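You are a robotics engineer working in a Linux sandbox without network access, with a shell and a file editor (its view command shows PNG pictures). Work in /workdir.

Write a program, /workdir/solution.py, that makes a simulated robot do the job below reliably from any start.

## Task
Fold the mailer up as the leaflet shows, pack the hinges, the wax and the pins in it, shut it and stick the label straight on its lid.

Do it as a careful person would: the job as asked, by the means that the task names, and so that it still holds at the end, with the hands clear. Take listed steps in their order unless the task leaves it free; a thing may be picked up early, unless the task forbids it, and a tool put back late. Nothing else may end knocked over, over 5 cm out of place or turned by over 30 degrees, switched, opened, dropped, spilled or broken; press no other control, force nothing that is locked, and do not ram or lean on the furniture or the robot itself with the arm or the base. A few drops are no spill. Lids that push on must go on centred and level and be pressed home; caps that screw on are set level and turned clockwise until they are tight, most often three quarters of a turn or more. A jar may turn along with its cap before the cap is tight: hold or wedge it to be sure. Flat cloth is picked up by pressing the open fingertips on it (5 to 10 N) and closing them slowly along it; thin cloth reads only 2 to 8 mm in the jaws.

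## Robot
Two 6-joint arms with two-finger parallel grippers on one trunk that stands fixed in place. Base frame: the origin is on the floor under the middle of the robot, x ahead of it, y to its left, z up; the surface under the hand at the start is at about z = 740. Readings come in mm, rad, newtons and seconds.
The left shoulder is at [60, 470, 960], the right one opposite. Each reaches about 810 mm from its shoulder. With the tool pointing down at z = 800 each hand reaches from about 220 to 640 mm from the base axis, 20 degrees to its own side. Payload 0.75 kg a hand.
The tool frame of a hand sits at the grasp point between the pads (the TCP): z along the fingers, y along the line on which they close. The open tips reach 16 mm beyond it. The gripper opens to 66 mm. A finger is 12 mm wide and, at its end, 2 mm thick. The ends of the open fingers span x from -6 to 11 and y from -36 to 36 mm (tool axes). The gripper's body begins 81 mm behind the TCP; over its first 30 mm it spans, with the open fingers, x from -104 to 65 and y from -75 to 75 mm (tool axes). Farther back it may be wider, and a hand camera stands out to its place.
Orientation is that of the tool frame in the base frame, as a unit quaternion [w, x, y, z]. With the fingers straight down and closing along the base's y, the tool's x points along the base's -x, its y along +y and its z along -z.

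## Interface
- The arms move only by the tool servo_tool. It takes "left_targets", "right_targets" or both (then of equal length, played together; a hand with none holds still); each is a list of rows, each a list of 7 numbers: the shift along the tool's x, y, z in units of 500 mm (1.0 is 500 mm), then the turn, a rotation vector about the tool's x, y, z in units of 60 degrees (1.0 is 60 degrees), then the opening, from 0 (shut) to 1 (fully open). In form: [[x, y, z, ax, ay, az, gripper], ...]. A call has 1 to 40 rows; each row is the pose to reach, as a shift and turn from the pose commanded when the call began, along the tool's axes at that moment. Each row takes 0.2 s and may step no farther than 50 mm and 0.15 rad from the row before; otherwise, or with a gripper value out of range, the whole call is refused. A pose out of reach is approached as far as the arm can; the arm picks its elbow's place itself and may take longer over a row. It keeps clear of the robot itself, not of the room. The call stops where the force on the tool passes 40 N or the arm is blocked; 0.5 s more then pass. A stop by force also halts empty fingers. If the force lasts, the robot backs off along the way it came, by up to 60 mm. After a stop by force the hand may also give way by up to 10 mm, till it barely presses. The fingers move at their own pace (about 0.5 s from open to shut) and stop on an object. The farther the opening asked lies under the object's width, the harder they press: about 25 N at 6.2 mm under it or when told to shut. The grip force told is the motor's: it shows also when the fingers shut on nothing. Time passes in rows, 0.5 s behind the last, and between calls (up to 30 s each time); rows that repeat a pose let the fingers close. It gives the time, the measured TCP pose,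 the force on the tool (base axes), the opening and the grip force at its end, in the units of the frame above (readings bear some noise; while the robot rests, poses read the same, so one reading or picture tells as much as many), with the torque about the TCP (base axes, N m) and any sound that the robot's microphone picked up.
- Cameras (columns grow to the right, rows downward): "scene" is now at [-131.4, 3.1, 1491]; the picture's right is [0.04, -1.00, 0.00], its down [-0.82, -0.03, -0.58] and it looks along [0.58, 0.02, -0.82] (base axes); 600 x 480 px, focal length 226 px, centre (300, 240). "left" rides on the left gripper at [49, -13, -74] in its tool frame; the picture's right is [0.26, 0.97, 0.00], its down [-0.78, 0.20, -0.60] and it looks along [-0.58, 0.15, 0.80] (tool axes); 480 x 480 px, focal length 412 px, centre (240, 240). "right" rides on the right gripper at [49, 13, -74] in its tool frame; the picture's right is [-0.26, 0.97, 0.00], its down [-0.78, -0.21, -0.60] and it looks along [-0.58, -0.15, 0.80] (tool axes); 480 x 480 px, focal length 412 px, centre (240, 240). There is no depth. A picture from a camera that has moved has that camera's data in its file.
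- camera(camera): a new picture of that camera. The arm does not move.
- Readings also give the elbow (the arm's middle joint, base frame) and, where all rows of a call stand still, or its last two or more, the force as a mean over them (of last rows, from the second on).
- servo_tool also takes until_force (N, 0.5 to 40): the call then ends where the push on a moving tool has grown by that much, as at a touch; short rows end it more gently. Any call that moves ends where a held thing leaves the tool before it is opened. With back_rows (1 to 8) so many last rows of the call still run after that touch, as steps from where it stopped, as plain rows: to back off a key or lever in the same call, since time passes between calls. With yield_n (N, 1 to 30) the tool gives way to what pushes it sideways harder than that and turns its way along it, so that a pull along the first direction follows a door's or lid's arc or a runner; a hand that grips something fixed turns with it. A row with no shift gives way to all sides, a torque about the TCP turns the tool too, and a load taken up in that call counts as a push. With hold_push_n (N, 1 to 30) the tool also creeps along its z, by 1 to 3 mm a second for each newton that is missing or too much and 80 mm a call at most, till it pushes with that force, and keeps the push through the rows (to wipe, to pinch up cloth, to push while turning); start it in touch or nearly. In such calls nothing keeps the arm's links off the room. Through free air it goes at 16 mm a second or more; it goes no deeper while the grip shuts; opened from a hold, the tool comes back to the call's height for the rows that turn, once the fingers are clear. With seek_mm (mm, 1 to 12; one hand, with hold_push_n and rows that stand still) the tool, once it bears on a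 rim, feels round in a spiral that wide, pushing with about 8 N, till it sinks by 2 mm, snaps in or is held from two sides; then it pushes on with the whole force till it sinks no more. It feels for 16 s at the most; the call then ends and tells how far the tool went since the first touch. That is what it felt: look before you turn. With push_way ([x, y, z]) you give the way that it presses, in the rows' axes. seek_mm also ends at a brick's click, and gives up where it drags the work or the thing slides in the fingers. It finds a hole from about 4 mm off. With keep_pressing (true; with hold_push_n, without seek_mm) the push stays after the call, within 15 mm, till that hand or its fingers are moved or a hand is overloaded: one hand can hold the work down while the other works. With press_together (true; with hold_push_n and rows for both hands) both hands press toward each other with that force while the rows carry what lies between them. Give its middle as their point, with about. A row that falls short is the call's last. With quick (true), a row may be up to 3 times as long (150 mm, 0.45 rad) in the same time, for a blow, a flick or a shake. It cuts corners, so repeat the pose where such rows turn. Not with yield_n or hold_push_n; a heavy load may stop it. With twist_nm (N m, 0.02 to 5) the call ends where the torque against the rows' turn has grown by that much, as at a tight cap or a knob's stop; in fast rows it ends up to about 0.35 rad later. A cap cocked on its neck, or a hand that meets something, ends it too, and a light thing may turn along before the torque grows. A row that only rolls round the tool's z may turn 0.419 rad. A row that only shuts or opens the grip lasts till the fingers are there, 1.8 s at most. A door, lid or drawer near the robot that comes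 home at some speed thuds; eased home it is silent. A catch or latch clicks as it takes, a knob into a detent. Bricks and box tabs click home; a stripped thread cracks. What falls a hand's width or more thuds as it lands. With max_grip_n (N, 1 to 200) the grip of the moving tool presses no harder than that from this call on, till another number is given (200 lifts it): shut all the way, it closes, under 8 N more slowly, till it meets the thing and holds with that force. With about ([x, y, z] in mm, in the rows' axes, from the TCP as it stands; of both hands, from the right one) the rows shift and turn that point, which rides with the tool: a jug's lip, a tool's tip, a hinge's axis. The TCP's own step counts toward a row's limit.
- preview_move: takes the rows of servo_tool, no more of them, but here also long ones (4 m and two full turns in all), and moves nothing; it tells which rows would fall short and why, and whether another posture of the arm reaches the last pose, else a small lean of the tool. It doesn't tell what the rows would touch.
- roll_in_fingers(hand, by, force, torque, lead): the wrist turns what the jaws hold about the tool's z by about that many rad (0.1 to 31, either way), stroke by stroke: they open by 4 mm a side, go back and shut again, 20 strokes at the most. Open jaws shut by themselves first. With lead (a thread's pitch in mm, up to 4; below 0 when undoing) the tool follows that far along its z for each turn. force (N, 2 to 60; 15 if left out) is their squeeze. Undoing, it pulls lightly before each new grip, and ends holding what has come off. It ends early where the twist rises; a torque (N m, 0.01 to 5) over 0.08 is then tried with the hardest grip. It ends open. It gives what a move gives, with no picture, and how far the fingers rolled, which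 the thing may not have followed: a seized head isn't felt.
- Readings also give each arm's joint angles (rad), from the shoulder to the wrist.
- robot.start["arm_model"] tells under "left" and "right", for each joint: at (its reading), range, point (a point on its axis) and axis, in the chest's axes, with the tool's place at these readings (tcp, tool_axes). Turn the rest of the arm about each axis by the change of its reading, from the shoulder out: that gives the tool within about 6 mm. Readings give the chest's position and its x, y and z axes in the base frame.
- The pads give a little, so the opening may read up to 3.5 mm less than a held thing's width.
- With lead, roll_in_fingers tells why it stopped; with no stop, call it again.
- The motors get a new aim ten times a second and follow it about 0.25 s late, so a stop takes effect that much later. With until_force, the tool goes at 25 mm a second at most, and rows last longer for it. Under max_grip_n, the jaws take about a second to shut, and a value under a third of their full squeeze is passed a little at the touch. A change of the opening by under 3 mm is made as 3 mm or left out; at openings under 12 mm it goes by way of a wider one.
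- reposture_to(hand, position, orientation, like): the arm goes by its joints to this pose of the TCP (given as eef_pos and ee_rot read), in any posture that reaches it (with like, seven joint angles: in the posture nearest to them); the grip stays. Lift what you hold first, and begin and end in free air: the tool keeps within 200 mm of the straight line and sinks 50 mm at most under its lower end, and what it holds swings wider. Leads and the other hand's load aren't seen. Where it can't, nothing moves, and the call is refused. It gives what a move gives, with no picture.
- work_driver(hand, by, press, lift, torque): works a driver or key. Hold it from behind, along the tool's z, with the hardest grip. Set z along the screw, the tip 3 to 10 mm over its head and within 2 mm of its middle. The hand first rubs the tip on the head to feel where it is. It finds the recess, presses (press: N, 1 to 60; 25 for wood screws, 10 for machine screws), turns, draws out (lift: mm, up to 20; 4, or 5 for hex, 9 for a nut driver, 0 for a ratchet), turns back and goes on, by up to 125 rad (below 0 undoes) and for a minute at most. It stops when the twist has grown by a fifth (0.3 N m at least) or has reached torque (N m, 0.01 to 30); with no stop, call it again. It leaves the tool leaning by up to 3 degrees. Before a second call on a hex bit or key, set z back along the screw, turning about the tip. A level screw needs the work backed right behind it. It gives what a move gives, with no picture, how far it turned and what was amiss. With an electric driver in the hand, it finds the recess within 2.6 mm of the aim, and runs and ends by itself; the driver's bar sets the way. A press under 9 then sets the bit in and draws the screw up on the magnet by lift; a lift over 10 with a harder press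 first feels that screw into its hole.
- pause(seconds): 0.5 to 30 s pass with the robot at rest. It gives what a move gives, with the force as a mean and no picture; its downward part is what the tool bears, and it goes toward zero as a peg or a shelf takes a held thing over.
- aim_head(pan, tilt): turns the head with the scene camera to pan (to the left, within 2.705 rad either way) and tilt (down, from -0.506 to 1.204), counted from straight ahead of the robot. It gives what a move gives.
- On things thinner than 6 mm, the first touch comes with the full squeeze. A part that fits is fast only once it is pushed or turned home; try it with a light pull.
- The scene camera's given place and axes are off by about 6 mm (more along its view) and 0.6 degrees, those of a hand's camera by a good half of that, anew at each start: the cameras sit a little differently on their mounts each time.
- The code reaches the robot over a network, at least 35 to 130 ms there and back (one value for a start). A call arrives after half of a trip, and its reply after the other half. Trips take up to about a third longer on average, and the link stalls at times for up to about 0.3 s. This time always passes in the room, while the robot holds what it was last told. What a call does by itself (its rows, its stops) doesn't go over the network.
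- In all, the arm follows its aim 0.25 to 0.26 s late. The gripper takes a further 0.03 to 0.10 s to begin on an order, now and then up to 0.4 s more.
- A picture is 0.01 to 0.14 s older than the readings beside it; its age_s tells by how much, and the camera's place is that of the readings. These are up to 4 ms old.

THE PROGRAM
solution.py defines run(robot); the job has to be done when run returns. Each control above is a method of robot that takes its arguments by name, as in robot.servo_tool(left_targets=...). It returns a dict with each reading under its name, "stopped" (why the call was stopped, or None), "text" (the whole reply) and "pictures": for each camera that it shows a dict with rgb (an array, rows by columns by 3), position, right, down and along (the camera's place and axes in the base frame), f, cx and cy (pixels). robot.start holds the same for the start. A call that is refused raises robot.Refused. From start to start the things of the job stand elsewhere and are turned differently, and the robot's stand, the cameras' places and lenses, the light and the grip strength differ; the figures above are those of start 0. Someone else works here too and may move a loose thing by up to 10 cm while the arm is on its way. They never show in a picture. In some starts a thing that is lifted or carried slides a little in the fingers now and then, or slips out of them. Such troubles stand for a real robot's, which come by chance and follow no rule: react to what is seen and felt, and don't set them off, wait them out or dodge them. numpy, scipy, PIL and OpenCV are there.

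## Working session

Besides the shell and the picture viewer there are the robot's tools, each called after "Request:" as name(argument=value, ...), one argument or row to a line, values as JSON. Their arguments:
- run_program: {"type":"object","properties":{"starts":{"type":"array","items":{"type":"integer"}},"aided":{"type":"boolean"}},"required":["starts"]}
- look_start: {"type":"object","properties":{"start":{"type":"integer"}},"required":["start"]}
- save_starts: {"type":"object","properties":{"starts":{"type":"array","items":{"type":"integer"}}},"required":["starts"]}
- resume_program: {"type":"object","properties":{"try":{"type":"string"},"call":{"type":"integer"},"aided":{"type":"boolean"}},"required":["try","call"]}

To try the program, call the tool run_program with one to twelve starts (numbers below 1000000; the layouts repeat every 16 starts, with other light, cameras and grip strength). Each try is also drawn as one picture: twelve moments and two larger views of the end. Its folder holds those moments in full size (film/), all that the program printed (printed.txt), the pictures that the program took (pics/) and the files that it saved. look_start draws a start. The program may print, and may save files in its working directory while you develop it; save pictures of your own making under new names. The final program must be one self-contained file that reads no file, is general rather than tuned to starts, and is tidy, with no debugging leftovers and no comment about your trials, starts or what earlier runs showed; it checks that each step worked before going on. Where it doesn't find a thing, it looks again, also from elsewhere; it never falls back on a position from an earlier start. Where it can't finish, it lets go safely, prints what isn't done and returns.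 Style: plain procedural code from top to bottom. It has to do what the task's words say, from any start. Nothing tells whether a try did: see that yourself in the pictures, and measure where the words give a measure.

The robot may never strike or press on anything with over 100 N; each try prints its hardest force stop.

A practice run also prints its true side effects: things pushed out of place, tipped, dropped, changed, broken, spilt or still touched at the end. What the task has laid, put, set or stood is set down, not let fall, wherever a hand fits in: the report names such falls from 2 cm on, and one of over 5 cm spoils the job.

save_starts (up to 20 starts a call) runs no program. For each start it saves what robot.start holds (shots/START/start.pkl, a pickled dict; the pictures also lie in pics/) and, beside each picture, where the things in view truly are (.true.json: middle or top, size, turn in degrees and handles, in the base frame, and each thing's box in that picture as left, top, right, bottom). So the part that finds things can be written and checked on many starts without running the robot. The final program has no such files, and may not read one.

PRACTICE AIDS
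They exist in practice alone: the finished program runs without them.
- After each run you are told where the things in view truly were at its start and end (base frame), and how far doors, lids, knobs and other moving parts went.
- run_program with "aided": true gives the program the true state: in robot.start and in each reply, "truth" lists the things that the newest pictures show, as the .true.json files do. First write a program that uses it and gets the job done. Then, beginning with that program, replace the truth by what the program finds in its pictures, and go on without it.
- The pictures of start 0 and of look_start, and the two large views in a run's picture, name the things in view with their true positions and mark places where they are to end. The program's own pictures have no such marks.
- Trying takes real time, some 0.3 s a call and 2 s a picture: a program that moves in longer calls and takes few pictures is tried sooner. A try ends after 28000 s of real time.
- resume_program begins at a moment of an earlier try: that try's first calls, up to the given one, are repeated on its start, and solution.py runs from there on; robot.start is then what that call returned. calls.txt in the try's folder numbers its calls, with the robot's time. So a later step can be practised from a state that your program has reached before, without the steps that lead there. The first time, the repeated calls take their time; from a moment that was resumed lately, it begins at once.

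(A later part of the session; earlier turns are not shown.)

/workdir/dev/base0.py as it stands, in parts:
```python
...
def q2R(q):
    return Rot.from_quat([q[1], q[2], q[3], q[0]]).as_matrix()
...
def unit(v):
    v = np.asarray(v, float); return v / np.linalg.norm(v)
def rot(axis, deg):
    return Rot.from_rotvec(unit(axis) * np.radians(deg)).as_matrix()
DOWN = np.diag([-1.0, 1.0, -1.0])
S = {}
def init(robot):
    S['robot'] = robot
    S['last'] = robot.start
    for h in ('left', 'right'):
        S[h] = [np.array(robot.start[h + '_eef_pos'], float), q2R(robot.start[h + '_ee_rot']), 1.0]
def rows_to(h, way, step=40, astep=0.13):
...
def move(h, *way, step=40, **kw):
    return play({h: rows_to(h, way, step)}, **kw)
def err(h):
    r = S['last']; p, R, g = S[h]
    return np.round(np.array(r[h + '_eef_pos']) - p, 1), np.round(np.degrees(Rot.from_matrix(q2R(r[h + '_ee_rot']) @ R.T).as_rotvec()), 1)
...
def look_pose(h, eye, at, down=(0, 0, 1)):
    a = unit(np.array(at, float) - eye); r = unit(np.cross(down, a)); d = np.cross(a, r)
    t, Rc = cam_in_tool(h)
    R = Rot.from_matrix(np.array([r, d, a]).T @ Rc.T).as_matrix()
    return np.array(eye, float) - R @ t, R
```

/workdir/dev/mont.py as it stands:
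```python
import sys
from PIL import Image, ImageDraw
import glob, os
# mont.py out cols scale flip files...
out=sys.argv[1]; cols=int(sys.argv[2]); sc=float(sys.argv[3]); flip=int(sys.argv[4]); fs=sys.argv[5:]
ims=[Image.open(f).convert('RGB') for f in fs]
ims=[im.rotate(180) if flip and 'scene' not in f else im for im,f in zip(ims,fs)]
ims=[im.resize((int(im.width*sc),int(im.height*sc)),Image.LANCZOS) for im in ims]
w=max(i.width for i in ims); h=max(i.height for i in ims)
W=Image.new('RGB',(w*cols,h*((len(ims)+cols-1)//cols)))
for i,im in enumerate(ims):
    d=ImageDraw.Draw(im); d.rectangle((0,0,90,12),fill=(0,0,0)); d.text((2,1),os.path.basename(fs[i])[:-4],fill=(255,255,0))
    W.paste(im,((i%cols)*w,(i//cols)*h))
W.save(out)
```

View /workdir/m.png

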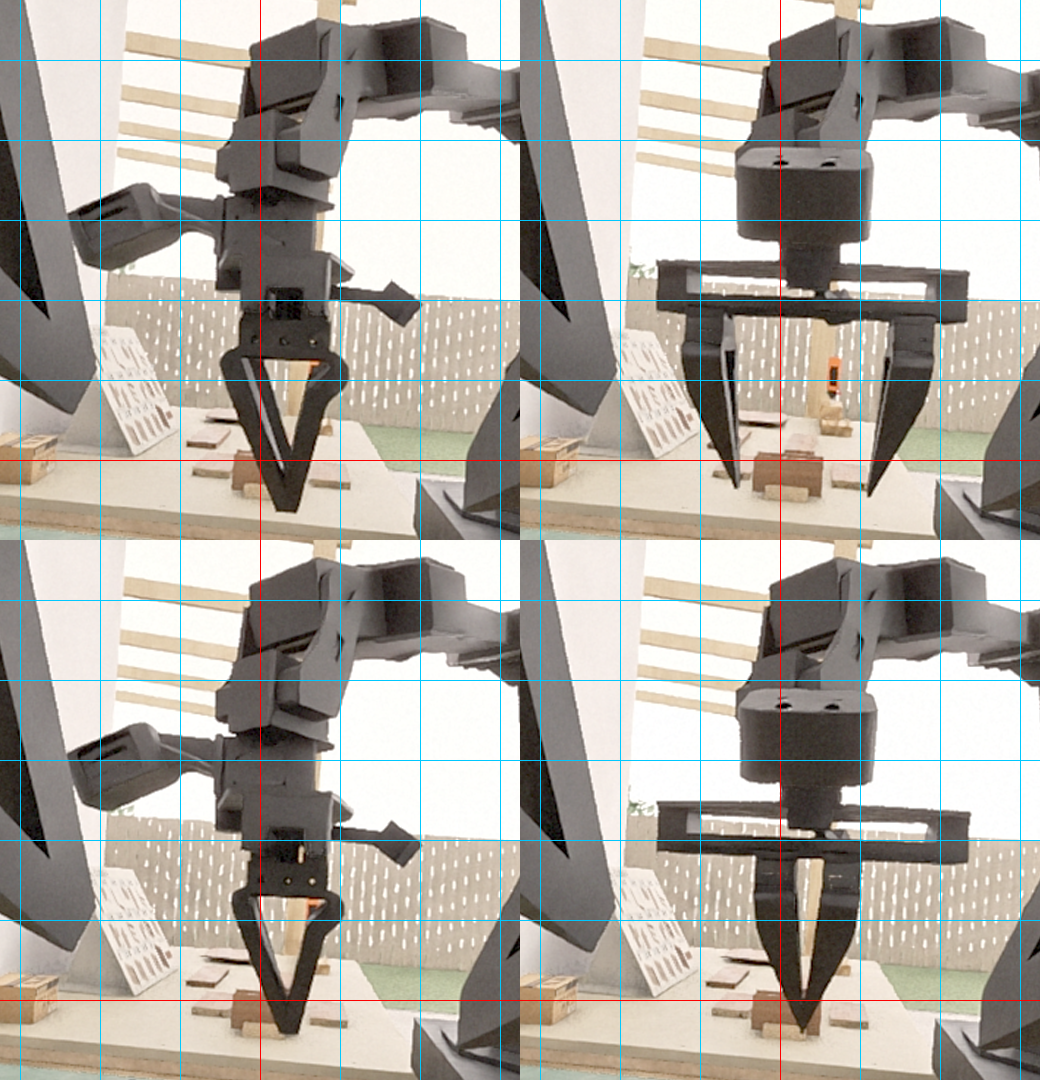

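```bash
cd /workdir; cat >> dev/base0.py <<'EOF'
def frame(z, xh):
    z = unit(z); x = unit(np.array(xh, float) - z * np.dot(xh, z))
    return np.array([x, np.cross(z, x), z]).T
def pos(h): return np.array(S['last'][h + '_eef_pos'])
def ori(h): return q2R(S['last'][h + '_ee_rot'])
def force(h): return np.array(S['last'][h + '_force'])
def truth(cam='scene'):
    r = S['robot'].camera(camera=cam)
    T = S.setdefault('T', {})
    new = {t['name']: t for t in r['truth']}
    T.update(new)
    print('  T', new['mailer']['centre'] if 'mailer' in new else '', new['mailer']['yaw'] if 'mailer' in new else '', new['mailer']['tilt'] if 'mailer' in new else '', {n[7:]: t['now'] for n, t in new.items() if 'now' in t and abs(t['now']) > 0.5})
    return T
def show(h, tag=''):
    r = S['last']
    print(tag, h, 'err', *err(h), 'F', r[h + '_force'], 'w', r[h + '_gripper_width'], r['stopped'])
EOF
cat > dev/t1.py <<'EOF'

def run(robot):
    init(robot)
    M = rot([0,0,1], -4.2); C = np.array([399, -9, 740.])
    W = lambda u, v, w: C + M @ [u, v, w]
    move('right', ([300, -200, 1000], DOWN))
    RL = frame(M @ [0.2, -0.55, -0.8], M @ [-1, 0, 0])
    tip = np.array([2, 0, 16.])
    move('left', (W(-20, 20, 120) - RL @ tip, RL, 0), (W(-20, 20, 20) - RL @ tip, RL, 0))
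    show('left')
    p0 = pos('left')
    r = move('left', (W(-20, 20, -20) - RL @ tip, RL, 0), until_force=6)
    print(r['text'])
    print('tip', pos('left') + ori('left') @ tip)
    r = robot.pause(seconds=0.5); S['last'] = r
    print('tip', pos('left') + ori('left') @ tip, force('left'))
    S['left'][0] = pos('left')
    move('left', (pos('left') - [0, 0, 4], None)); print('tip', pos('left') + ori('left') @ tip, force('left'))
    move('left', (S['left'][0] - [0, 0, 4], None)); print('tip', pos('left') + ori('left') @ tip, force('left'))
    truth()
    e = np.radians(45)
    RR = frame(M @ [0, np.cos(e), -np.sin(e)], M @ [-1, 0, 0])
    print(RR)
    ft = np.array([2, -34 * np.sign(RR[2, 1]), 16.])
    P = lambda u, v, w: W(u, v, w) - RR @ ft
    move('right', (P(-45, -125, 150), RR, 1), (P(-45, -125, 20), RR, 1))
    show('right')
    robot.camera(camera='right')
    r = move('right', (P(-45, -125, -20), RR), until_force=4)
    print(r['stopped'], 'tip', M.T @ (pos('right') + ori('right') @ ft - C), force('right'))
    S['right'][0] = pos('right')
    robot.camera(camera='right')
    for k in range(7):
        move('right', (S['right'][0] + M @ [0, 4, 0], None))
        print('tip', M.T @ (pos('right') + ori('right') @ ft - C), force('right'))
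    truth('right')
    for k in range(5):
        move('right', (S['right'][0] + M @ [0, 1, 4], None))
        print('tip', M.T @ (pos('right') + ori('right') @ ft - C), force('right'))
        truth('right')
    truth('left')
    truth()
EOF
cat dev/base0.py dev/t1.py > solution.py
```

```text
(no output)
```

Request:
run_program(
  starts=[4],
  aided=true,
)

```text
start 4: the program ran to its end; ended at 25 s after 31 calls; force stops 0; side effects: parcel label is still touched; picture: runs/006_start4/film.png
truly, at the start (base frame, mm): mailer middle [399.0, -9.0, 741.0], turned -4.0 degrees; hinges middle [354.0, 420.0, 753.0], turned -125.0 degrees; mailer inside top [400.0, -5.0, 743.0], turned -4.0 degrees; wax middle [537.0, 420.0, 750.0], turned 21.0 degrees; pins middle [606.0, 245.0, 752.0], turned -73.0 degrees; label middle [392.0, -232.0, 815.0], turned -113.0 degrees; mailer front wall middle [394.0, -90.0, 741.0], turned to 0.0 degrees (shut 90.0, open 0.0); mailer left front ear middle [276.0, -81.0, 741.0], turned to -0.0 degrees (shut 90.0, open 0.0); mailer left outer wall middle [274.0, 0.0, 741.0], turned to -0.0 degrees (shut 90.0, open 0.0); mailer left wall top middle [243.0, 2.0, 741.0], turned to 0.0 degrees (shut 90.0, open 0.0); mailer back wall middle [405.0, 73.0, 741.0], turned to -0.0 degrees (shut 90.0, open 0.0); mailer left back ear middle [287.0, 79.0, 741.0], turned to 0.0 degrees (shut 90.0, open 0.0); mailer left inner wall middle [213.0, 4.0, 741.0], turned to 0.0 degrees (shut 90.0, open 0.0); mailer right front ear middle [512.0, -97.0, 741.0], turned to -0.0 degrees (shut 90.0, open 0.0); mailer right outer wall middle [525.0, -18.0, 741.0], turned to -0.0 degrees (shut 90.0, open 0.0); label feeder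 middle [436.0, -251.0, 777.0], turned -113.0 degrees
truly, at the end (base frame, mm): mailer middle [400.0, -10.0, 742.0], turned -4.0 degrees; hinges middle [354.0, 420.0, 753.0], turned -125.0 degrees; mailer inside top [400.0, -6.0, 743.0], turned -4.0 degrees; wax middle [537.0, 420.0, 750.0], turned 21.0 degrees; pins middle [606.0, 245.0, 752.0], turned -73.0 degrees; label middle [392.0, -232.0, 815.0], turned -113.0 degrees; mailer back wall middle [406.0, 71.0, 742.0], turned to -0.0 degrees (shut 90.0, open 0.0); mailer front wall middle [394.0, -91.0, 742.0], turned to -0.0 degrees (shut 90.0, open 0.0); mailer left front ear middle [276.0, -82.0, 742.0], turned to 0.0 degrees (shut 90.0, open 0.0); mailer left outer wall middle [274.0, -1.0, 742.0], turned to 0.0 degrees (shut 90.0, open 0.0); mailer left back ear middle [287.0, 78.0, 742.0], turned to 0.0 degrees (shut 90.0, open 0.0); mailer lid middle [411.0, 151.0, 742.0], turned to 0.0 degrees (shut 90.0, open 0.0); mailer left wall top middle [243.0, 1.0, 742.0], turned to -0.0 degrees (shut 90.0, open 0.0); mailer right back ear middle [524.0, 61.0, 742.0], turned to 0.0 degrees (shut 90.0, open 0.0); mailer right outer wall middle [526.0, -19.0, 742.0], turned to 0.0 degrees (shut 90.0, open 0.0); mailer left lid wing middle [305.0, 159.0, 742.0], turned to 0.0 degrees (shut 90.0, open 0.0)
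truly, parts that move: mailer front wall turns from 90 (shut) to 0 (open) degrees: 0 at the start, 0 to 0 on the way, -0 at the end; mailer left front ear turns from 90 (shut) to 0 (open) degrees: -0 at the start, -0 to -0 on the way, 0 at the end; mailer left outer wall turns from 90 (shut) to 0 (open) degrees: -0 at the start, -0 to -0 on the way, 0 at the end; mailer left wall top turns from 90 (shut) to 0 (open) degrees: 0 at the start, 0 to 0 on the way, -0 at the end; mailer back wall turns from 90 (shut) to 0 (open) degrees: -0 at the start, -0 to -0 on the way, -0 at the end; mailer left back ear turns from 90 (shut) to 0 (open) degrees: 0 at the start, 0 to 0 on the way, 0 at the end; mailer left inner wall turns from 90 (shut) to 0 (open) degrees: 0 at the start, 0 to 0 on the way, 0 at the end; mailer right front ear turns from 90 (shut) to 0 (open) degrees: -0 at the start, -0 to -0 on the way, -0 at the end
6, -0.6]
right_torque: [0.09, -0.09, -0.02]
right_gripper_width: 66.0
right_gripper_force: 0.0
right_joint angles: [0.846, 0.026, 0.0, 1.752, 0.002, 1.37, 0.848]
right_elbow: [105.0, -419.9, 1257.9]
left joints allow a turn about the tool's z of: [2.967, -3.142]
chest position: [-0.0, 0.1, 960.1]
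chest axes: [[1.0, 0.0, 0.0001], [0.0, 1.0, 0.0], [-0.0001, 0.0, 1.0]]
head pan, tilt: [0.11, 0.915]
stopped in row 1 (left hand): the force on the tool changed by as much as was asked; the commanded pose now lies on the row's line, as far along as the tool got
tip [380.89564208  12.21638627 743.09086133]
tip [380.91689024  12.11785151 743.19082928] [-0.4 -0.5  1.8]
tip [380.91822073  11.36282106 743.62861107] [-0.1  0.6  2.2]
tip [380.93822405  10.70568612 743.16907931] [-1.8  3.1  5.6]
  T [400.0, -10.0, 741.0] -4.0 0 {}
[[-9.97314477e-01  5.17872258e-02  5.17872258e-02]
 [ 7.32381971e-02  7.05207830e-01  7.05207830e-01]
 [-3.52876048e-19  7.07106781e-01 -7.07106781e-01]]
 right err [-0.7  2.4  1.8] [ 0.4 -0.2  0.2] F [1.1, 1.0, 1.3] w 66.0 None
STOP stopped in row 1 (right hand): the force on the tool changed by as much as was asked; the commanded pose now lies on the row's line, as far along as the tool got
stopped in row 1 (right hand): the force on the tool changed by as much as was asked; the commanded pose now lies on the row's line, as far along as the tool got tip [ -47.73119355 -125.71538529   -4.5702712 ] [-0.5 -0.5  1.8]
tip [ -47.4768524  -123.755599     -4.12761132] [-2.8 -2.4  0.6]
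tip [ -48.08441452 -118.81539638   -2.44277447] [-2.9 -2.3  1.6]
tip [ -46.63770633 -114.50542056   -1.28076979] [-3.  -2.3  2.5]
tip [ -46.28930812 -110.97739639   -1.18804047] [-3.1 -3.   4.4]
tip [ -45.55565115 -107.31382607   -1.38804047] [-2.3 -2.7  4.7]
tip [ -45.33173257 -102.81332456   -1.40889512] [-2.4 -3.4  3.8]
tip [-45.04647107 -98.54619987  -1.68586447] [-3.4 -3.9  3.9]
  T [401.0, -10.0, 742.0] -4.0 0 {}
tip [-45.70278614 -98.67994711  -1.94043364] [-0.1 -0.8  1.8]
  T [401.0, -10.0, 742.0] -4.0 0 {}
tip [-46.17042847 -98.72956873  -1.64691951] [ 1.6 -0.3 -0.5]
  T [400.0, -10.0, 742.0] -4.0 0 {}
tip [-49.56306821 -97.99811209  -0.94207951] [ 1.2  1.1 -4.2]
  T [400.0, -10.0, 742.0] -4.0 0 {}
tip [-49.11471364 -96.45378278   3.24874899] [ 1.1  1.7 -4.4]
  T [400.0, -10.0, 742.0] -4.0 0 {}
tip [-49.02530031 -96.33867533   6.98280568] [ 1.6  0.6 -4. ]
  T [400.0, -10.0, 742.0] -4.0 0 {}
  T [400.0, -10.0, 742.0] -4.0 0 {}
  T [400.0, -10.0, 742.0] -4.0 0 {}
```

```bash
cd /workdir/runs/006_start4/pics; ls *.png | tr '\n' ' '; python3 /workdir/dev/mont.py /workdir/m.png 3 1 0 $(ls *_right.png | sed -n '2,4p;9p') $(ls *_left.png | tail -1)  $(ls *_scene.png | tail -1); head -30 ../printed.txt
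```

```text
000_left.png 000_right.png 000_scene.png 008_scene.png 010_right.png 012_right.png 022_right.png 024_right.png 026_right.png 028_right.png 030_right.png 032_right.png 033_left.png 035_scene.png  left err [ 1.9 -1.9  4.6] [-0.1 -0.4 -0. ] F [1.3, -0.5, 1.9] w 0.0 None
STOP stopped in row 1 (left hand): the force on the tool changed by as much as was asked; the commanded pose now lies on the row's line, as far along as the tool got
t: 6.2
left_eef_pos: [380.3, 21.3, 756.4]
left_ee_rot: [0.084, -0.001, 0.952, -0.295]
left_force: [0.2, 0.3, 1.5]
left_torque: [-0.12, 0.0, 0.1]
left_gripper_width: 0.0
left_gripper_force: 25.4
left_joint angles: [0.862, 0.731, 0.0, 1.688, 1.056, 0.284, -0.099]
left_elbow: [219.2, 283.8, 1144.0]
right_eef_pos: [297.8, -200.8, 996.7]
right_ee_rot: [-0.003, 0.002, 1.0, -0.002]
right_force: [-0.8, -1.6, -0.6]
right_torque: [0.09, -0.09, -0.02]
right_gripper_width: 66.0
right_gripper_force: 0.0
right_joint angles: [0.846, 0.026, 0.0, 1.752, 0.002, 1.37, 0.848]
right_elbow: [105.0, -419.9, 1257.9]
left joints allow a turn about the tool's z of: [2.967, -3.142]
chest position: [-0.0, 0.1, 960.1]
chest axes: [[1.0, 0.0, 0.0001], [0.0, 1.0, 0.0], [-0.0001, 0.0, 1.0]]
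head pan, tilt: [0.11, 0.915]
stopped in row 1 (left hand): the force on the tool changed by as much as was asked; the commanded pose now lies on the row's line, as far along as the tool got
tip [380.89564208  12.21638627 743.09086133]
tip [380.91689024  12.11785151 743.19082928] [-0.4 -0.5  1.8]
tip [380.91822073  11.36282106 743.62861107] [-0.1  0.6  2.2]
tip [380.93822405  10.70568612 743.16907931] [-1.8  3.1  5.6]
  T [400.0, -10.0, 741.0] -4.0 0 {}
[[-9.97314477e-01  5.17872258e-02  5.17872258e-02]
```

View /workdir/m.png

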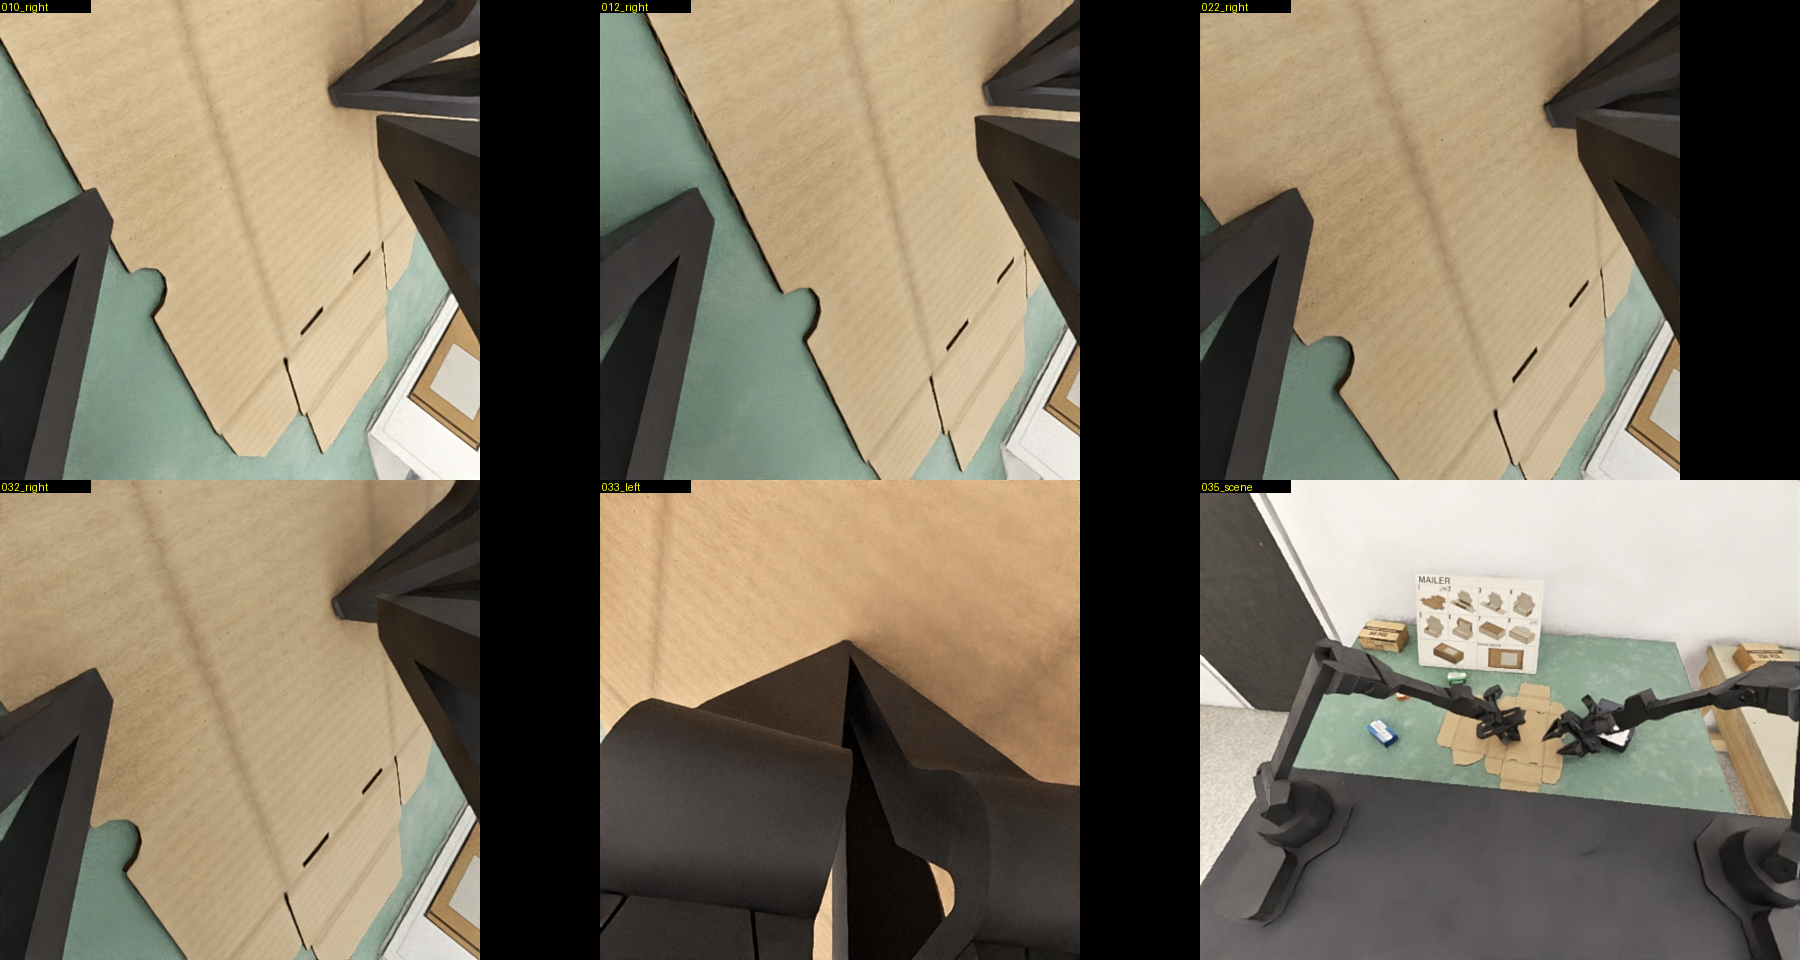

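```bash
cd /workdir; cat >> dev/base0.py <<'EOF'
def Ry(a): c, s = np.cos(a), np.sin(a); return np.array([[c, 0, s], [0, 1, 0], [-s, 0, c]])
def Rz(a): c, s = np.cos(a), np.sin(a); return np.array([[c, -s, 0], [s, c, 0], [0, 0, 1]])
SIDE = {'left': 1, 'right': -1}
def fk(h, q):
    s = -SIDE[h]; sh = np.array([60, 470 * SIDE[h], 960.])
    A = Rz(s * q[0]) @ Ry(q[1]); el = sh + A @ [59.55, 0, 300]
    B = A @ Ry(q[3]); wr = el + B @ [0, 0, 300]
    R = B @ Rz(s * q[4]) @ Ry(q[5]) @ Rz(s * q[6])
    return wr + R @ [0, 0, 200], R
def ik(h, p, R, like=None):
    s = -SIDE[h]; d = p - R @ [0, 0, 200] - [60, 470 * SIDE[h], 960.]
    a0 = np.arctan2(d[1], d[0]); r = np.hypot(d[0], d[1]); D = np.linalg.norm(d)
    L1 = np.hypot(59.55, 300); o = np.arctan2(59.55, 300)
    c = (D * D - L1 * L1 - 300 * 300) / (2 * L1 * 300)
    if abs(c) > 1: return None
    b = np.arccos(c)
    q1 = np.arctan2(r, d[2]) - np.arctan2(300 * np.sin(b), L1 + 300 * np.cos(b)) - o
    q3 = b + o
    Wm = (Rz(a0) @ Ry(q1 + q3)).T @ R
    q5 = np.arccos(np.clip(Wm[2, 2], -1, 1)); q4 = np.arctan2(Wm[1, 2], Wm[0, 2]); q6 = np.arctan2(Wm[2, 1], -Wm[2, 0])
    w = lambda a: (a + np.pi) % (2 * np.pi) - np.pi
    sols = [np.array([s * a0, q1, 0, q3, s * q4, q5, s * q6]), np.array([s * a0, q1, 0, q3, s * w(q4 + np.pi), -q5, s * w(q6 + np.pi)])]
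    if like is None: return sols[0]
    return min(sols, key=lambda q: np.abs(q - like).sum())
EOF
cat > dev/t1.py <<'EOF'

def run(robot):
    init(robot)
    T = {t['name']: t for t in robot.start['truth']}
    C = np.array(T['mailer']['centre'], float); M = rot([0,0,1], T['mailer']['yaw'])
    rng = np.random.default_rng(1)
    home = {'left': ([300, 400, 1000], DOWN, 1), 'right': ([300, -400, 1000], DOWN, 1)}
    move('right', home['right']); move('left', home['left'])
    out = []
    def shot(cam):
        r = robot.camera(camera=cam)
        out.append(dict(cam=cam, pic=r['pictures'][cam], truth=r['truth'], last={k: v for k, v in S['last'].items() if k not in ('pictures', 'truth')}, cmd=list(S[cam]) if cam in S else None))
    shot('scene')
    for h in ('left', 'right'):
        n = 0
        while n < 22:
            at = C + M @ [rng.uniform(-70, 70), rng.uniform(0, 110), 0]
            el = np.radians(rng.uniform(40, 90)); az = rng.uniform(0, 2 * np.pi)
            eye = at + rng.uniform(200, 330) * np.array([np.cos(el) * np.cos(az), np.cos(el) * np.sin(az), np.sin(el)])
            a2 = rng.uniform(0, 2 * np.pi)
            p, R = look_pose(h, eye, at, [np.cos(a2), np.sin(a2), 0.01])
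            if p[2] < 830 or R[2, 2] > -0.6 or (p + R @ [-104, 0, -100])[2] < 880 or eye[2] < 880 or p[0] < 250 or p[0] > 560: continue
            ok = True
            for pp, RR, g in rows_to(h, [(p, R)], 20, 0.05):
                q = ik(h, pp, RR)
                if q is None or q[3] < 0.5 or q[5] < 0.35 or q[5] > 2.05 or abs(q[6]) > 2.7 or abs(q[4]) > 1.7: ok = False; break
            if not ok: continue
            move(h, (p, R)); n += 1
            shot(h)
        move(h, (S[h][0] + [0, 0, 20], None), home[h])
    pickle.dump((robot.start, out), open('cal.pkl', 'wb'))
EOF
cat dev/base0.py dev/t1.py > solution.py; cd dev; python3 -c "
from base0 import *
st=pickle.load(open('/workdir/shots/3/start.pkl','rb'))
for h in SIDE:
    q=st[h+'_joint angles']; p,R=fk(h,q); print(p-st[h+'_eef_pos'], np.round(ik(h,p,R)-q,4), np.degrees(Rot.from_matrix(R.T@q2R(st[h+'_ee_rot'])).as_rotvec()))
"
```

```text
[-0.26398214 -0.35287718 -0.38652448] [ 0.  0.  0. -0.  0.  0.  0.] [-0.07805638 -0.14217383  0.0053734 ]
[-0.53489594  0.59177384 -0.55598307] [ 0. -0.  0.  0.  0. -0.  0.] [ 0.01471271 -0.06728078  0.16029249]
```

Request:
run_program(
  starts=[4,7,13],
  aided=true,
)

```text
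start 4: the program ran to its end; ended at 116 s after 93 calls; force stops 0; side effects: none; picture: runs/007_start4/film.png
truly, at the start (base frame, mm): mailer middle [399.0, -9.0, 741.0], turned -4.0 degrees; hinges middle [354.0, 420.0, 753.0], turned -125.0 degrees; mailer inside top [400.0, -5.0, 743.0], turned -4.0 degrees; wax middle [537.0, 420.0, 750.0], turned 21.0 degrees; pins middle [606.0, 245.0, 752.0], turned -73.0 degrees; label middle [392.0, -232.0, 815.0], turned -113.0 degrees; mailer front wall middle [394.0, -90.0, 741.0], turned to 0.0 degrees (shut 90.0, open 0.0); mailer left front ear middle [276.0, -81.0, 741.0], turned to -0.0 degrees (shut 90.0, open 0.0); mailer left outer wall middle [274.0, 0.0, 741.0], turned to -0.0 degrees (shut 90.0, open 0.0); mailer left wall top middle [243.0, 2.0, 741.0], turned to 0.0 degrees (shut 90.0, open 0.0); mailer back wall middle [405.0, 73.0, 741.0], turned to -0.0 degrees (shut 90.0, open 0.0); mailer left back ear middle [287.0, 79.0, 741.0], turned to 0.0 degrees (shut 90.0, open 0.0); mailer left inner wall middle [213.0, 4.0, 741.0], turned to 0.0 degrees (shut 90.0, open 0.0); mailer right front ear middle [512.0, -97.0, 741.0], turned to -0.0 degrees (shut 90.0, open 0.0); mailer right outer wall middle [525.0, -18.0, 741.0], turned to -0.0 degrees (shut 90.0, open 0.0); label feeder middle [436.0, -251.0, 777.0], turned -113.0 degrees
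truly, at the end (base frame, mm): mailer middle [399.0, -9.0, 741.0], turned -4.0 degrees; hinges middle [354.0, 420.0, 753.0], turned -125.0 degrees; mailer inside top [400.0, -5.0, 743.0], turned -4.0 degrees; wax middle [537.0, 420.0, 750.0], turned 21.0 degrees; pins middle [606.0, 245.0, 752.0], turned -73.0 degrees; label middle [392.0, -232.0, 815.0], turned -113.0 degrees; label feeder middle [436.0, -251.0, 777.0], turned -113.0 degrees; mailer tuck flap middle [416.0, 228.0, 741.0], turned to -0.0 degrees (shut 90.0, open 0.0); mailer left lid wing middle [304.0, 161.0, 741.0], turned to 0.0 degrees (shut 90.0, open 0.0); mailer lid middle [411.0, 152.0, 741.0], turned to -0.0 degrees (shut 90.0, open 0.0); mailer left front ear middle [276.0, -81.0, 741.0], turned to -0.0 degrees (shut 90.0, open 0.0); mailer left back ear middle [287.0, 79.0, 741.0], turned to 0.0 degrees (shut 90.0, open 0.0); mailer front wall middle [394.0, -90.0, 741.0], turned to 0.0 degrees (shut 90.0, open 0.0); mailer right lid wing middle [518.0, 146.0, 741.0], turned to 0.0 degrees (shut 90.0, open 0.0); mailer back wall middle [405.0, 73.0, 741.0], turned to -0.0 degrees (shut 90.0, open 0.0); mailer right front ear middle [512.0, -97.0, 741.0], turned to -0.0 degrees (shut 90.0, open 0.0)
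truly, parts that move: mailer front wall turns from 90 (shut) to 0 (open) degrees: 0 at the start, 0 to 0 on the way, 0 at the end; mailer left front ear turns from 90 (shut) to 0 (open) degrees: -0 at the start, -0 to -0 on the way, -0 at the end; mailer left outer wall turns from 90 (shut) to 0 (open) degrees: -0 at the start, -0 to -0 on the way, -0 at the end; mailer left wall top turns from 90 (shut) to 0 (open) degrees: 0 at the start, 0 to 0 on the way, 0 at the end; mailer back wall turns from 90 (shut) to 0 (open) degrees: -0 at the start, -0 to -0 on the way, -0 at the end; mailer left back ear turns from 90 (shut) to 0 (open) degrees: 0 at the start, 0 to 0 on the way, 0 at the end; mailer left inner wall turns from 90 (shut) to 0 (open) degrees: 0 at the start, 0 to 0 on the way, 0 at the end; mailer right front ear turns from 90 (shut) to 0 (open) degrees: -0 at the start, -0 to -0 on the way, -0 at the end

start 7: the program ran to its end; ended at 137 s after 93 calls; force stops 0; side effects: none; picture: runs/007_start7/film.png
truly, at the start (base frame, mm): mailer middle [365.0, 29.0, 741.0], turned -107.0 degrees; hinges middle [320.0, 397.0, 753.0], turned -41.0 degrees; mailer inside top [369.0, 28.0, 743.0], turned -107.0 degrees; wax middle [482.0, 465.0, 750.0], turned -83.0 degrees; pins middle [619.0, 186.0, 752.0], turned 80.0 degrees; label middle [417.0, -301.0, 815.0], turned -75.0 degrees; mailer left inner wall middle [420.0, 207.0, 741.0], turned to 0.0 degrees (shut 90.0, open 0.0); mailer left wall top middle [411.0, 179.0, 741.0], turned to 0.0 degrees (shut 90.0, open 0.0); mailer left front ear middle [324.0, 166.0, 741.0], turned to -0.0 degrees (shut 90.0, open 0.0); mailer left outer wall middle [402.0, 149.0, 741.0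], turned to -0.0 degrees (shut 90.0, open 0.0); mailer right front ear middle [253.0, -61.0, 741.0], turned to -0.0 degrees (shut 90.0, open 0.0); mailer right outer wall middle [327.0, -92.0, 741.0], turned to -0.0 degrees (shut 90.0, open 0.0); mailer front wall middle [287.0, 53.0, 741.0], turned to 0.0 degrees (shut 90.0, open 0.0); mailer right wall top middle [318.0, -121.0, 741.0], turned to 0.0 degrees (shut 90.0, open 0.0); mailer left back ear middle [477.0, 118.0, 741.0], turned to 0.0 degrees (shut 90.0, open 0.0); mailer right inner wall middle [309.0, -150.0, 741.0], turned to 0.0 degrees (shut 90.0, open 0.0)
truly, at the end (base frame, mm): mailer middle [365.0, 29.0, 741.0], turned -107.0 degrees; hinges middle [320.0, 397.0, 753.0], turned -41.0 degrees; mailer inside top [369.0, 28.0, 743.0], turned -107.0 degrees; wax middle [482.0, 465.0, 750.0], turned -83.0 degrees; pins middle [619.0, 186.0, 752.0], turned 80.0 degrees; label middle [417.0, -301.0, 815.0], turned -75.0 degrees; label feeder middle [464.0, -288.0, 777.0], turned -75.0 degrees; mailer left inner wall middle [420.0, 207.0, 741.0], turned to 0.0 degrees (shut 90.0, open 0.0); mailer left front ear middle [324.0, 166.0, 741.0], turned to -0.0 degrees (shut 90.0, open 0.0); mailer right inner wall middle [309.0, -150.0, 741.0], turned to 0.0 degrees (shut 90.0, open 0.0); mailer left wall top middle [411.0, 179.0, 741.0], turned to 0.0 degrees (shut 90.0, open 0.0); mailer left outer wall middle [402.0, 149.0, 741.0], turned to -0.0 degrees (shut 90.0, open 0.0); mailer right wall top middle [318.0, -121.0, 741.0], turned to 0.0 degrees (shut 90.0, open 0.0); mailer right outer wall middle [327.0, -92.0, 741.0], turned to -0.0 degrees (shut 90.0, open 0.0); mailer right back ear middle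 [406.0, -108.0, 741.0], turned to 0.0 degrees (shut 90.0, open 0.0); mailer right lid wing middle [488.0, -122.0, 741.0], turned to 0.0 degrees (shut 90.0, open 0.0)
truly, parts that move: mailer left inner wall turns from 90 (shut) to 0 (open) degrees: 0 at the start, 0 to 0 on the way, 0 at the end; mailer left wall top turns from 90 (shut) to 0 (open) degrees: 0 at the start, 0 to 0 on the way, 0 at the end; mailer left front ear turns from 90 (shut) to 0 (open) degrees: -0 at the start, -0 to -0 on the way, -0 at the end; mailer left outer wall turns from 90 (shut) to 0 (open) degrees: -0 at the start, -0 to -0 on the way, -0 at the end; mailer right front ear turns from 90 (shut) to 0 (open) degrees: -0 at the start, -0 to -0 on the way, -0 at the end; mailer right outer wall turns from 90 (shut) to 0 (open) degrees: -0 at the start, -0 to -0 on the way, -0 at the end; mailer front wall turns from 90 (shut) to 0 (open) degrees: 0 at the start, 0 to 0 on the way, 0 at the end; mailer right wall top turns from 90 (shut) to 0 (open) degrees: 0 at the start, 0 to 0 on the way, 0 at the end

start 13: the program ran to its end; ended at 131 s after 93 calls; force stops 0; side effects: none; picture: runs/007_start13/film.png
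truly, at the start (base frame, mm): mailer middle [341.0, 107.0, 741.0], turned -65.0 degrees; hinges middle [354.0, 450.0, 753.0], turned 46.0 degrees; mailer inside top [345.0, 109.0, 743.0], turned -65.0 degrees; wax middle [355.0, 365.0, 750.0], turned 8.0 degrees; pins middle [569.0, 394.0, 752.0], turned -27.0 degrees; label middle [341.0, -252.0, 815.0], turned -78.0 degrees; mailer right front ear middle [318.0, -34.0, 741.0], turned to -0.0 degrees (shut 90.0, open 0.0); mailer front wall middle [267.0, 73.0, 741.0], turned to 0.0 degrees (shut 90.0, open 0.0); mailer right outer wall middle [394.0, -7.0, 741.0], turned to -0.0 degrees (shut 90.0, open 0.0); mailer right wall top middle [407.0, -35.0, 741.0], turned to 0.0 degrees (shut 90.0, open 0.0); mailer right inner wall middle [419.0, -63.0, 741.0], turned to 0.0 degrees (shut 90.0, open 0.0); mailer left back ear middle [364.0, 248.0, 741.0], turned to 0.0 degrees (shut 90.0, open 0.0); mailer left inner wall middle [263.0, 277.0, 741.0], turned to 0.0 degrees (shut 90.0, open 0.0); mailer left wall top middle [275.0, 250.0, 741.0], turned to 0.0 degrees (shut 90.0, open 0.0); mailer left lid wing middle [444.0, 272.0, 741.0], turned to 0.0 degrees (shut 90.0, open 0.0); mailer left outer wall middle [288.0, 222.0, 741.0], turned to -0.0 degrees (shut 90.0, open 0.0)
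truly, at the end (base frame, mm): mailer middle [341.0, 107.0, 741.0], turned -65.0 degrees; hinges middle [354.0, 450.0, 753.0], turned 46.0 degrees; mailer inside top [345.0, 109.0, 743.0], turned -65.0 degrees; wax middle [355.0, 365.0, 750.0], turned 8.0 degrees; pins middle [569.0, 394.0, 752.0], turned -27.0 degrees; label middle [341.0, -252.0, 815.0], turned -78.0 degrees; label feeder middle [388.0, -242.0, 777.0], turned -78.0 degrees; mailer left inner wall middle [263.0, 277.0, 741.0], turned to 0.0 degrees (shut 90.0, open 0.0); mailer left wall top middle [275.0, 250.0, 741.0], turned to 0.0 degrees (shut 90.0, open 0.0); mailer left back ear middle [364.0, 248.0, 741.0], turned to 0.0 degrees (shut 90.0, open 0.0); mailer left outer wall middle [288.0, 222.0, 741.0], turned to -0.0 degrees (shut 90.0, open 0.0); mailer left lid wing middle [444.0, 272.0, 741.0], turned to 0.0 degrees (shut 90.0, open 0.0); mailer left front ear middle [219.0, 181.0, 741.0], turned to -0.0 degrees (shut 90.0, open 0.0); mailer back wall middle [415.0, 141.0, 741.0], turned to -0.0 degrees (shut 90.0, open 0.0); mailer lid middle [488.0, 175.0, 741.0], turned to -0.0 degrees (shut 90.0, open 0.0); mailer tuck flap middle [557.0, 207.0, 741.0], turned to -0.0 degrees (shut 90.0, open 0.0)
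truly, parts that move: mailer right front ear turns from 90 (shut) to 0 (open) degrees: -0 at the start, -0 to -0 on the way, -0 at the end; mailer front wall turns from 90 (shut) to 0 (open) degrees: 0 at the start, 0 to 0 on the way, 0 at the end; mailer right outer wall turns from 90 (shut) to 0 (open) degrees: -0 at the start, -0 to -0 on the way, -0 at the end; mailer right wall top turns from 90 (shut) to 0 (open) degrees: 0 at the start, 0 to 0 on the way, 0 at the end; mailer right inner wall turns from 90 (shut) to 0 (open) degrees: 0 at the start, 0 to 0 on the way, 0 at the end; mailer left back ear turns from 90 (shut) to 0 (open) degrees: 0 at the start, 0 to 0 on the way, 0 at the end; mailer left inner wall turns from 90 (shut) to 0 (open) degrees: 0 at the start, 0 to 0 on the way, 0 at the end; mailer left wall top turns from 90 (shut) to 0 (open) degrees: 0 at the start, 0 to 0 on the way, 0 at the end
```

```bash
cd /workdir/dev; cat > fit0.py <<'EOF'
from base0 import *
from scipy.optimize import least_squares
from scipy.ndimage import map_coordinates
HALF = [(0,-97),(8,-100),(12,-109),(95,-109),(96,-106),(120,-104),(143,-90),(143,-58),(143,-54),(153,-54),(154,-51),(213.5,-48),(213.5,48),(154,51),(153,54),(143,54),(143,58),(143,90),(120,104),(96,106),(95,109),(88,110),(100,114),(112,124),(124,140),(133,156),(133,191),(88,206),(87,213.5),(83,213.5),(83,240),(80,251),(72,259),(61,262),(0,262)]
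def outline(half): 
    h = np.array(half, float); return np.vstack([h, (h * [-1, 1])[-2:0:-1]])
def samples(poly, step=4):
    P, N = [], []
    for a, b in zip(poly, np.roll(poly, -1, 0)):
        L = np.linalg.norm(b - a); n = int(L / step)
        if L < 8: continue
        for t in np.linspace(2.5 / L, 1 - 2.5 / L, max(n, 1)):
            P.append(a + (b - a) * t); N.append([(b - a)[1] / L, -(b - a)[0] / L])
    return np.array(P), np.array(N)
def proj(P, c, Rc, pic):
    X = (P - c) @ Rc
    return X[..., :2] / X[..., 2:] * pic['f'] + [pic['cx'] - 0.5, pic['cy'] - 0.5], X[..., 2]
def chroma(rgb):
    f = cv2.GaussianBlur(rgb.astype('f4'), (0, 0), 0.7)
    return (f[..., 0] - f[..., 1]) / (f[..., 0] + f[..., 1] + 10), f.mean(2)
def fit(pic, c, Rc, poly, rngs=(30, 18, 10, 5, 3, 3)):
    P2, N2 = samples(poly)
    ch, br = chroma(pic['rgb'])
    for rg in rngs:
        facing = np.einsum('ij,ij->i', N2, c[:2] - P2) > 0
        P = np.c_[P2, np.where(facing, 0.0, 3.0)]
        T = np.c_[-N2[:, 1], N2[:, 0], 0 * N2[:, 0]]
        x, d = proj(P, c, Rc, pic); t = proj(P + T, c, Rc, pic)[0] - x
        n = np.c_[-t[:, 1], t[:, 0]]; n /= np.linalg.norm(n, axis=1)[:, None]
        sg = np.sign(np.einsum('ij,ij->i', n, proj(P + np.c_[N2, 0 * N2[:, 0]], c, Rc, pic)[0] - x)); n *= sg[:, None]
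        s = np.arange(-rg - 5, rg + 5.01, 0.5)
        X = x[:, None] + n[:, None] * s[:, None]
        C = map_coordinates(ch, [X[..., 1], X[..., 0]], order=1, cval=np.nan); B = map_coordinates(br, [X[..., 1], X[..., 0]], order=1, cval=np.nan)
        k = 10
        g = (C[:, k - 2:-k - 2] - C[:, k + 2:len(s) - k + 2])
        ok = (C[:, :-2 * k] > 0.03) & (C[:, 2 * k:] < -0.03) & (B[:, 2 * k:] > 55) & (B[:, :-2*k] > 55)
        g = np.where(ok & np.isfinite(g), g, 0); j = g.argmax(1); good = (g.max(1) > 0.03) & (d > 20)
        tgt = x + n * s[j + k][:, None]
        if good.sum() < 30: return None
        def res(a):
            return np.einsum('ij,ij->i', proj(P[good], c + a[:3], Rot.from_rotvec(a[3:] / 300).as_matrix() @ Rc, pic)[0] - tgt[good], n[good])
        o = least_squares(lambda a: np.r_[res(a), a * 0.02], np.zeros(6), loss='cauchy', f_scale=max(rg / 5, 0.7))
        c = c + o.x[:3]; Rc = Rot.from_rotvec(o.x[3:] / 300).as_matrix() @ Rc
    r = res(np.zeros(6))
    return c, Rc, good.sum(), np.median(np.abs(r)), o.jac.T @ o.jac
def true_pose(out):
    ys = []; cs = []
    m = [t for t in out[0]['truth'] if t['name'] == 'mailer'][0]
    loc = {'back wall': (0, 81.5), 'front wall': (0, -81.5), 'lid': (0, 161.2), 'tuck flap': (0, 237.7)}
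    for s, n in ((-1, 'left'), (1, 'right')):
        for k, (u, v) in {'back ear': (118.6, 80), 'front ear': (118.6, -80), 'inner wall': (187.1, 0), 'lid wing': (106.9, 162.2), 'outer wall': (126, 0), 'wall top': (156.8, 0)}.items(): loc[n + ' ' + k] = (s * u, v)
    seen = {t['name'][7:]: t['centre'] for o in out for t in o['truth'] if t['name'][7:] in loc}
    A = np.array([loc[k] for k in seen]); B = np.array([seen[k][:2] for k in seen])
    a = (A - A.mean(0)) @ [1, 1j]; b = (B - B.mean(0)) @ [1, 1j]; y = np.angle((b * a.conj()).sum())
    M = Rz(y); return np.r_[B.mean(0) - M[:2, :2] @ A.mean(0), 740], M
if __name__ == '__main__':
    U, V = np.meshgrid(np.arange(0, 230, 0.25), np.arange(275, -120, -0.25))
    stack = []; allr = {}
    for s in (4, 7, 13):
        st, out = pickle.load(open(f'/workdir/runs/007_start{s}/cal.pkl', 'rb'))
        C, M = true_pose(out)
        for o in out[1:]:
            pic = o['pic']; c0 = M.T @ (pic['position'] - C); R0 = M.T @ np.array([pic['right'], pic['down'], pic['along']]).T
            R0 = Rot.from_matrix(R0).as_matrix()
            r = fit(pic, c0, R0, outline(HALF), (40, 30, 18, 10, 5, 3, 3))
            if r is None: print('none'); continue
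            c, Rc, n, med, H = r
            allr.setdefault(s, []).append((o, C + M @ c, M @ Rc, n, med))
            if s == 4: print(o['cam'], n, round(med, 2), np.round(M @ (c - c0), 1), np.round(np.degrees(Rot.from_matrix(M @ Rc @ R0.T @ M.T).as_rotvec()), 1))
            if n > 120 and med < 1.0 and s == 4:
                for sg in (1, -1):
                    x, d = proj(np.stack([sg * U, V, 0 * U + 3], -1), c, Rc, pic)
                    im = cv2.remap(pic['rgb'][..., ::-1], x[..., 0].astype('f4'), x[..., 1].astype('f4'), cv2.INTER_CUBIC)
                    w = (cv2.blur(im.mean(2), (25, 25)) > 95) & (d < 330)
                    if not stack: stack = [0, 0]
                    stack[0] = stack[0] + im * w[..., None].astype('f4'); stack[1] = stack[1] + w
    im = (stack[0] / np.maximum(stack[1], 1)[..., None]).astype('u1')
    for u in range(0, 230, 10): cv2.line(im, (u * 4, 0), (u * 4, 1600), (255, 0, 0) if u % 50 == 0 else (160, 160, 160), 1) if u % 50 == 0 else None
    for v in range(-100, 280, 50): cv2.line(im, (0, (275 - v) * 4), (1000, (275 - v) * 4), (255, 0, 0), 1)
    h = np.array(HALF); cv2.polylines(im, [np.round(np.c_[h[:, 0] * 4, (275 - h[:, 1]) * 4]).astype('i4')], False, (0, 0, 255), 1)
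    cv2.imwrite('/workdir/m.png', im)
    pickle.dump(allr, open('fits.pkl', 'wb'))
EOF
time python3 fit0.py | head -24
```

```text
left 86 0.45 [-3.3 -6.   0.5] [2.2 0.1 5.2]
left 69 0.45 [-14.9  -8.  -12.1] [ 1.9 -3.   5.5]
left 141 0.48 [ 6.1 -4.8  0.6] [-1.5  2.3  5.5]
left 77 0.43 [5.7 6.  0.6] [-2.8  3.8  4.6]
left 60 0.49 [ 0.7 -9.2  5.3] [1.2 3.1 5. ]
left 70 0.45 [ 0.3 -6.   2.5] [1.7 1.3 5.2]
left 148 0.47 [-7.7  0.9 -3.2] [-4.7 -1.3  3.9]
left 100 0.54 [-5.  -0.6  1.6] [-2.8 -1.5  4.9]
left 49 0.07 [-2.1  4.4 -1.4] [-4.6  0.5  4.9]
left 47 0.36 [31.9 -3.8 11.3] [-2.2  8.6  4.6]
left 96 0.5 [-1.6  4.3 -2.9] [-5.2  0.4  4.2]
left 123 0.45 [-7.3 -8.9 -0.3] [-0.5 -2.6  5.4]
left 90 0.02 [ 5.1 -9.5  1.1] [-0.4  1.1  6.1]
left 73 0.25 [ 1.7 -6.2  2.8] [-2.2  1.1  5.6]
left 91 0.37 [ 5.3 -4.6  6.3] [-1.7  3.4  5.1]
left 90 0.45 [ 6.4 -3.4  2.2] [0.6 3.7 5. ]
left 56 0.32 [-9.3  7.3 10.2] [-0.1 -0.2  6.1]
left 50 0.36 [24.4 11.8  1. ] [-0.8  3.1  2. ]
left 112 0.44 [-6.4 -6.7 -0.2] [-1.1 -2.3  5.3]
left 67 0.49 [  0.6 -14.6   0.8] [4.  1.7 5. ]
left 110 0.5 [-1.5 -2.1  4.4] [0.  1.5 5.4]
left 40 0.12 [-14.8 -10.4  -5.3] [ 0.8 -1.4  4.7]
right 134 0.45 [ 3.7 -6.  -3.3] [0.7 1.3 1.3]
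right 107 0.22 [ 3.7 -3.6 -6.3] [-2.   0.6  0.5]
real	0m10.721s
user	0m10.373s
sys	0m0.562s
```

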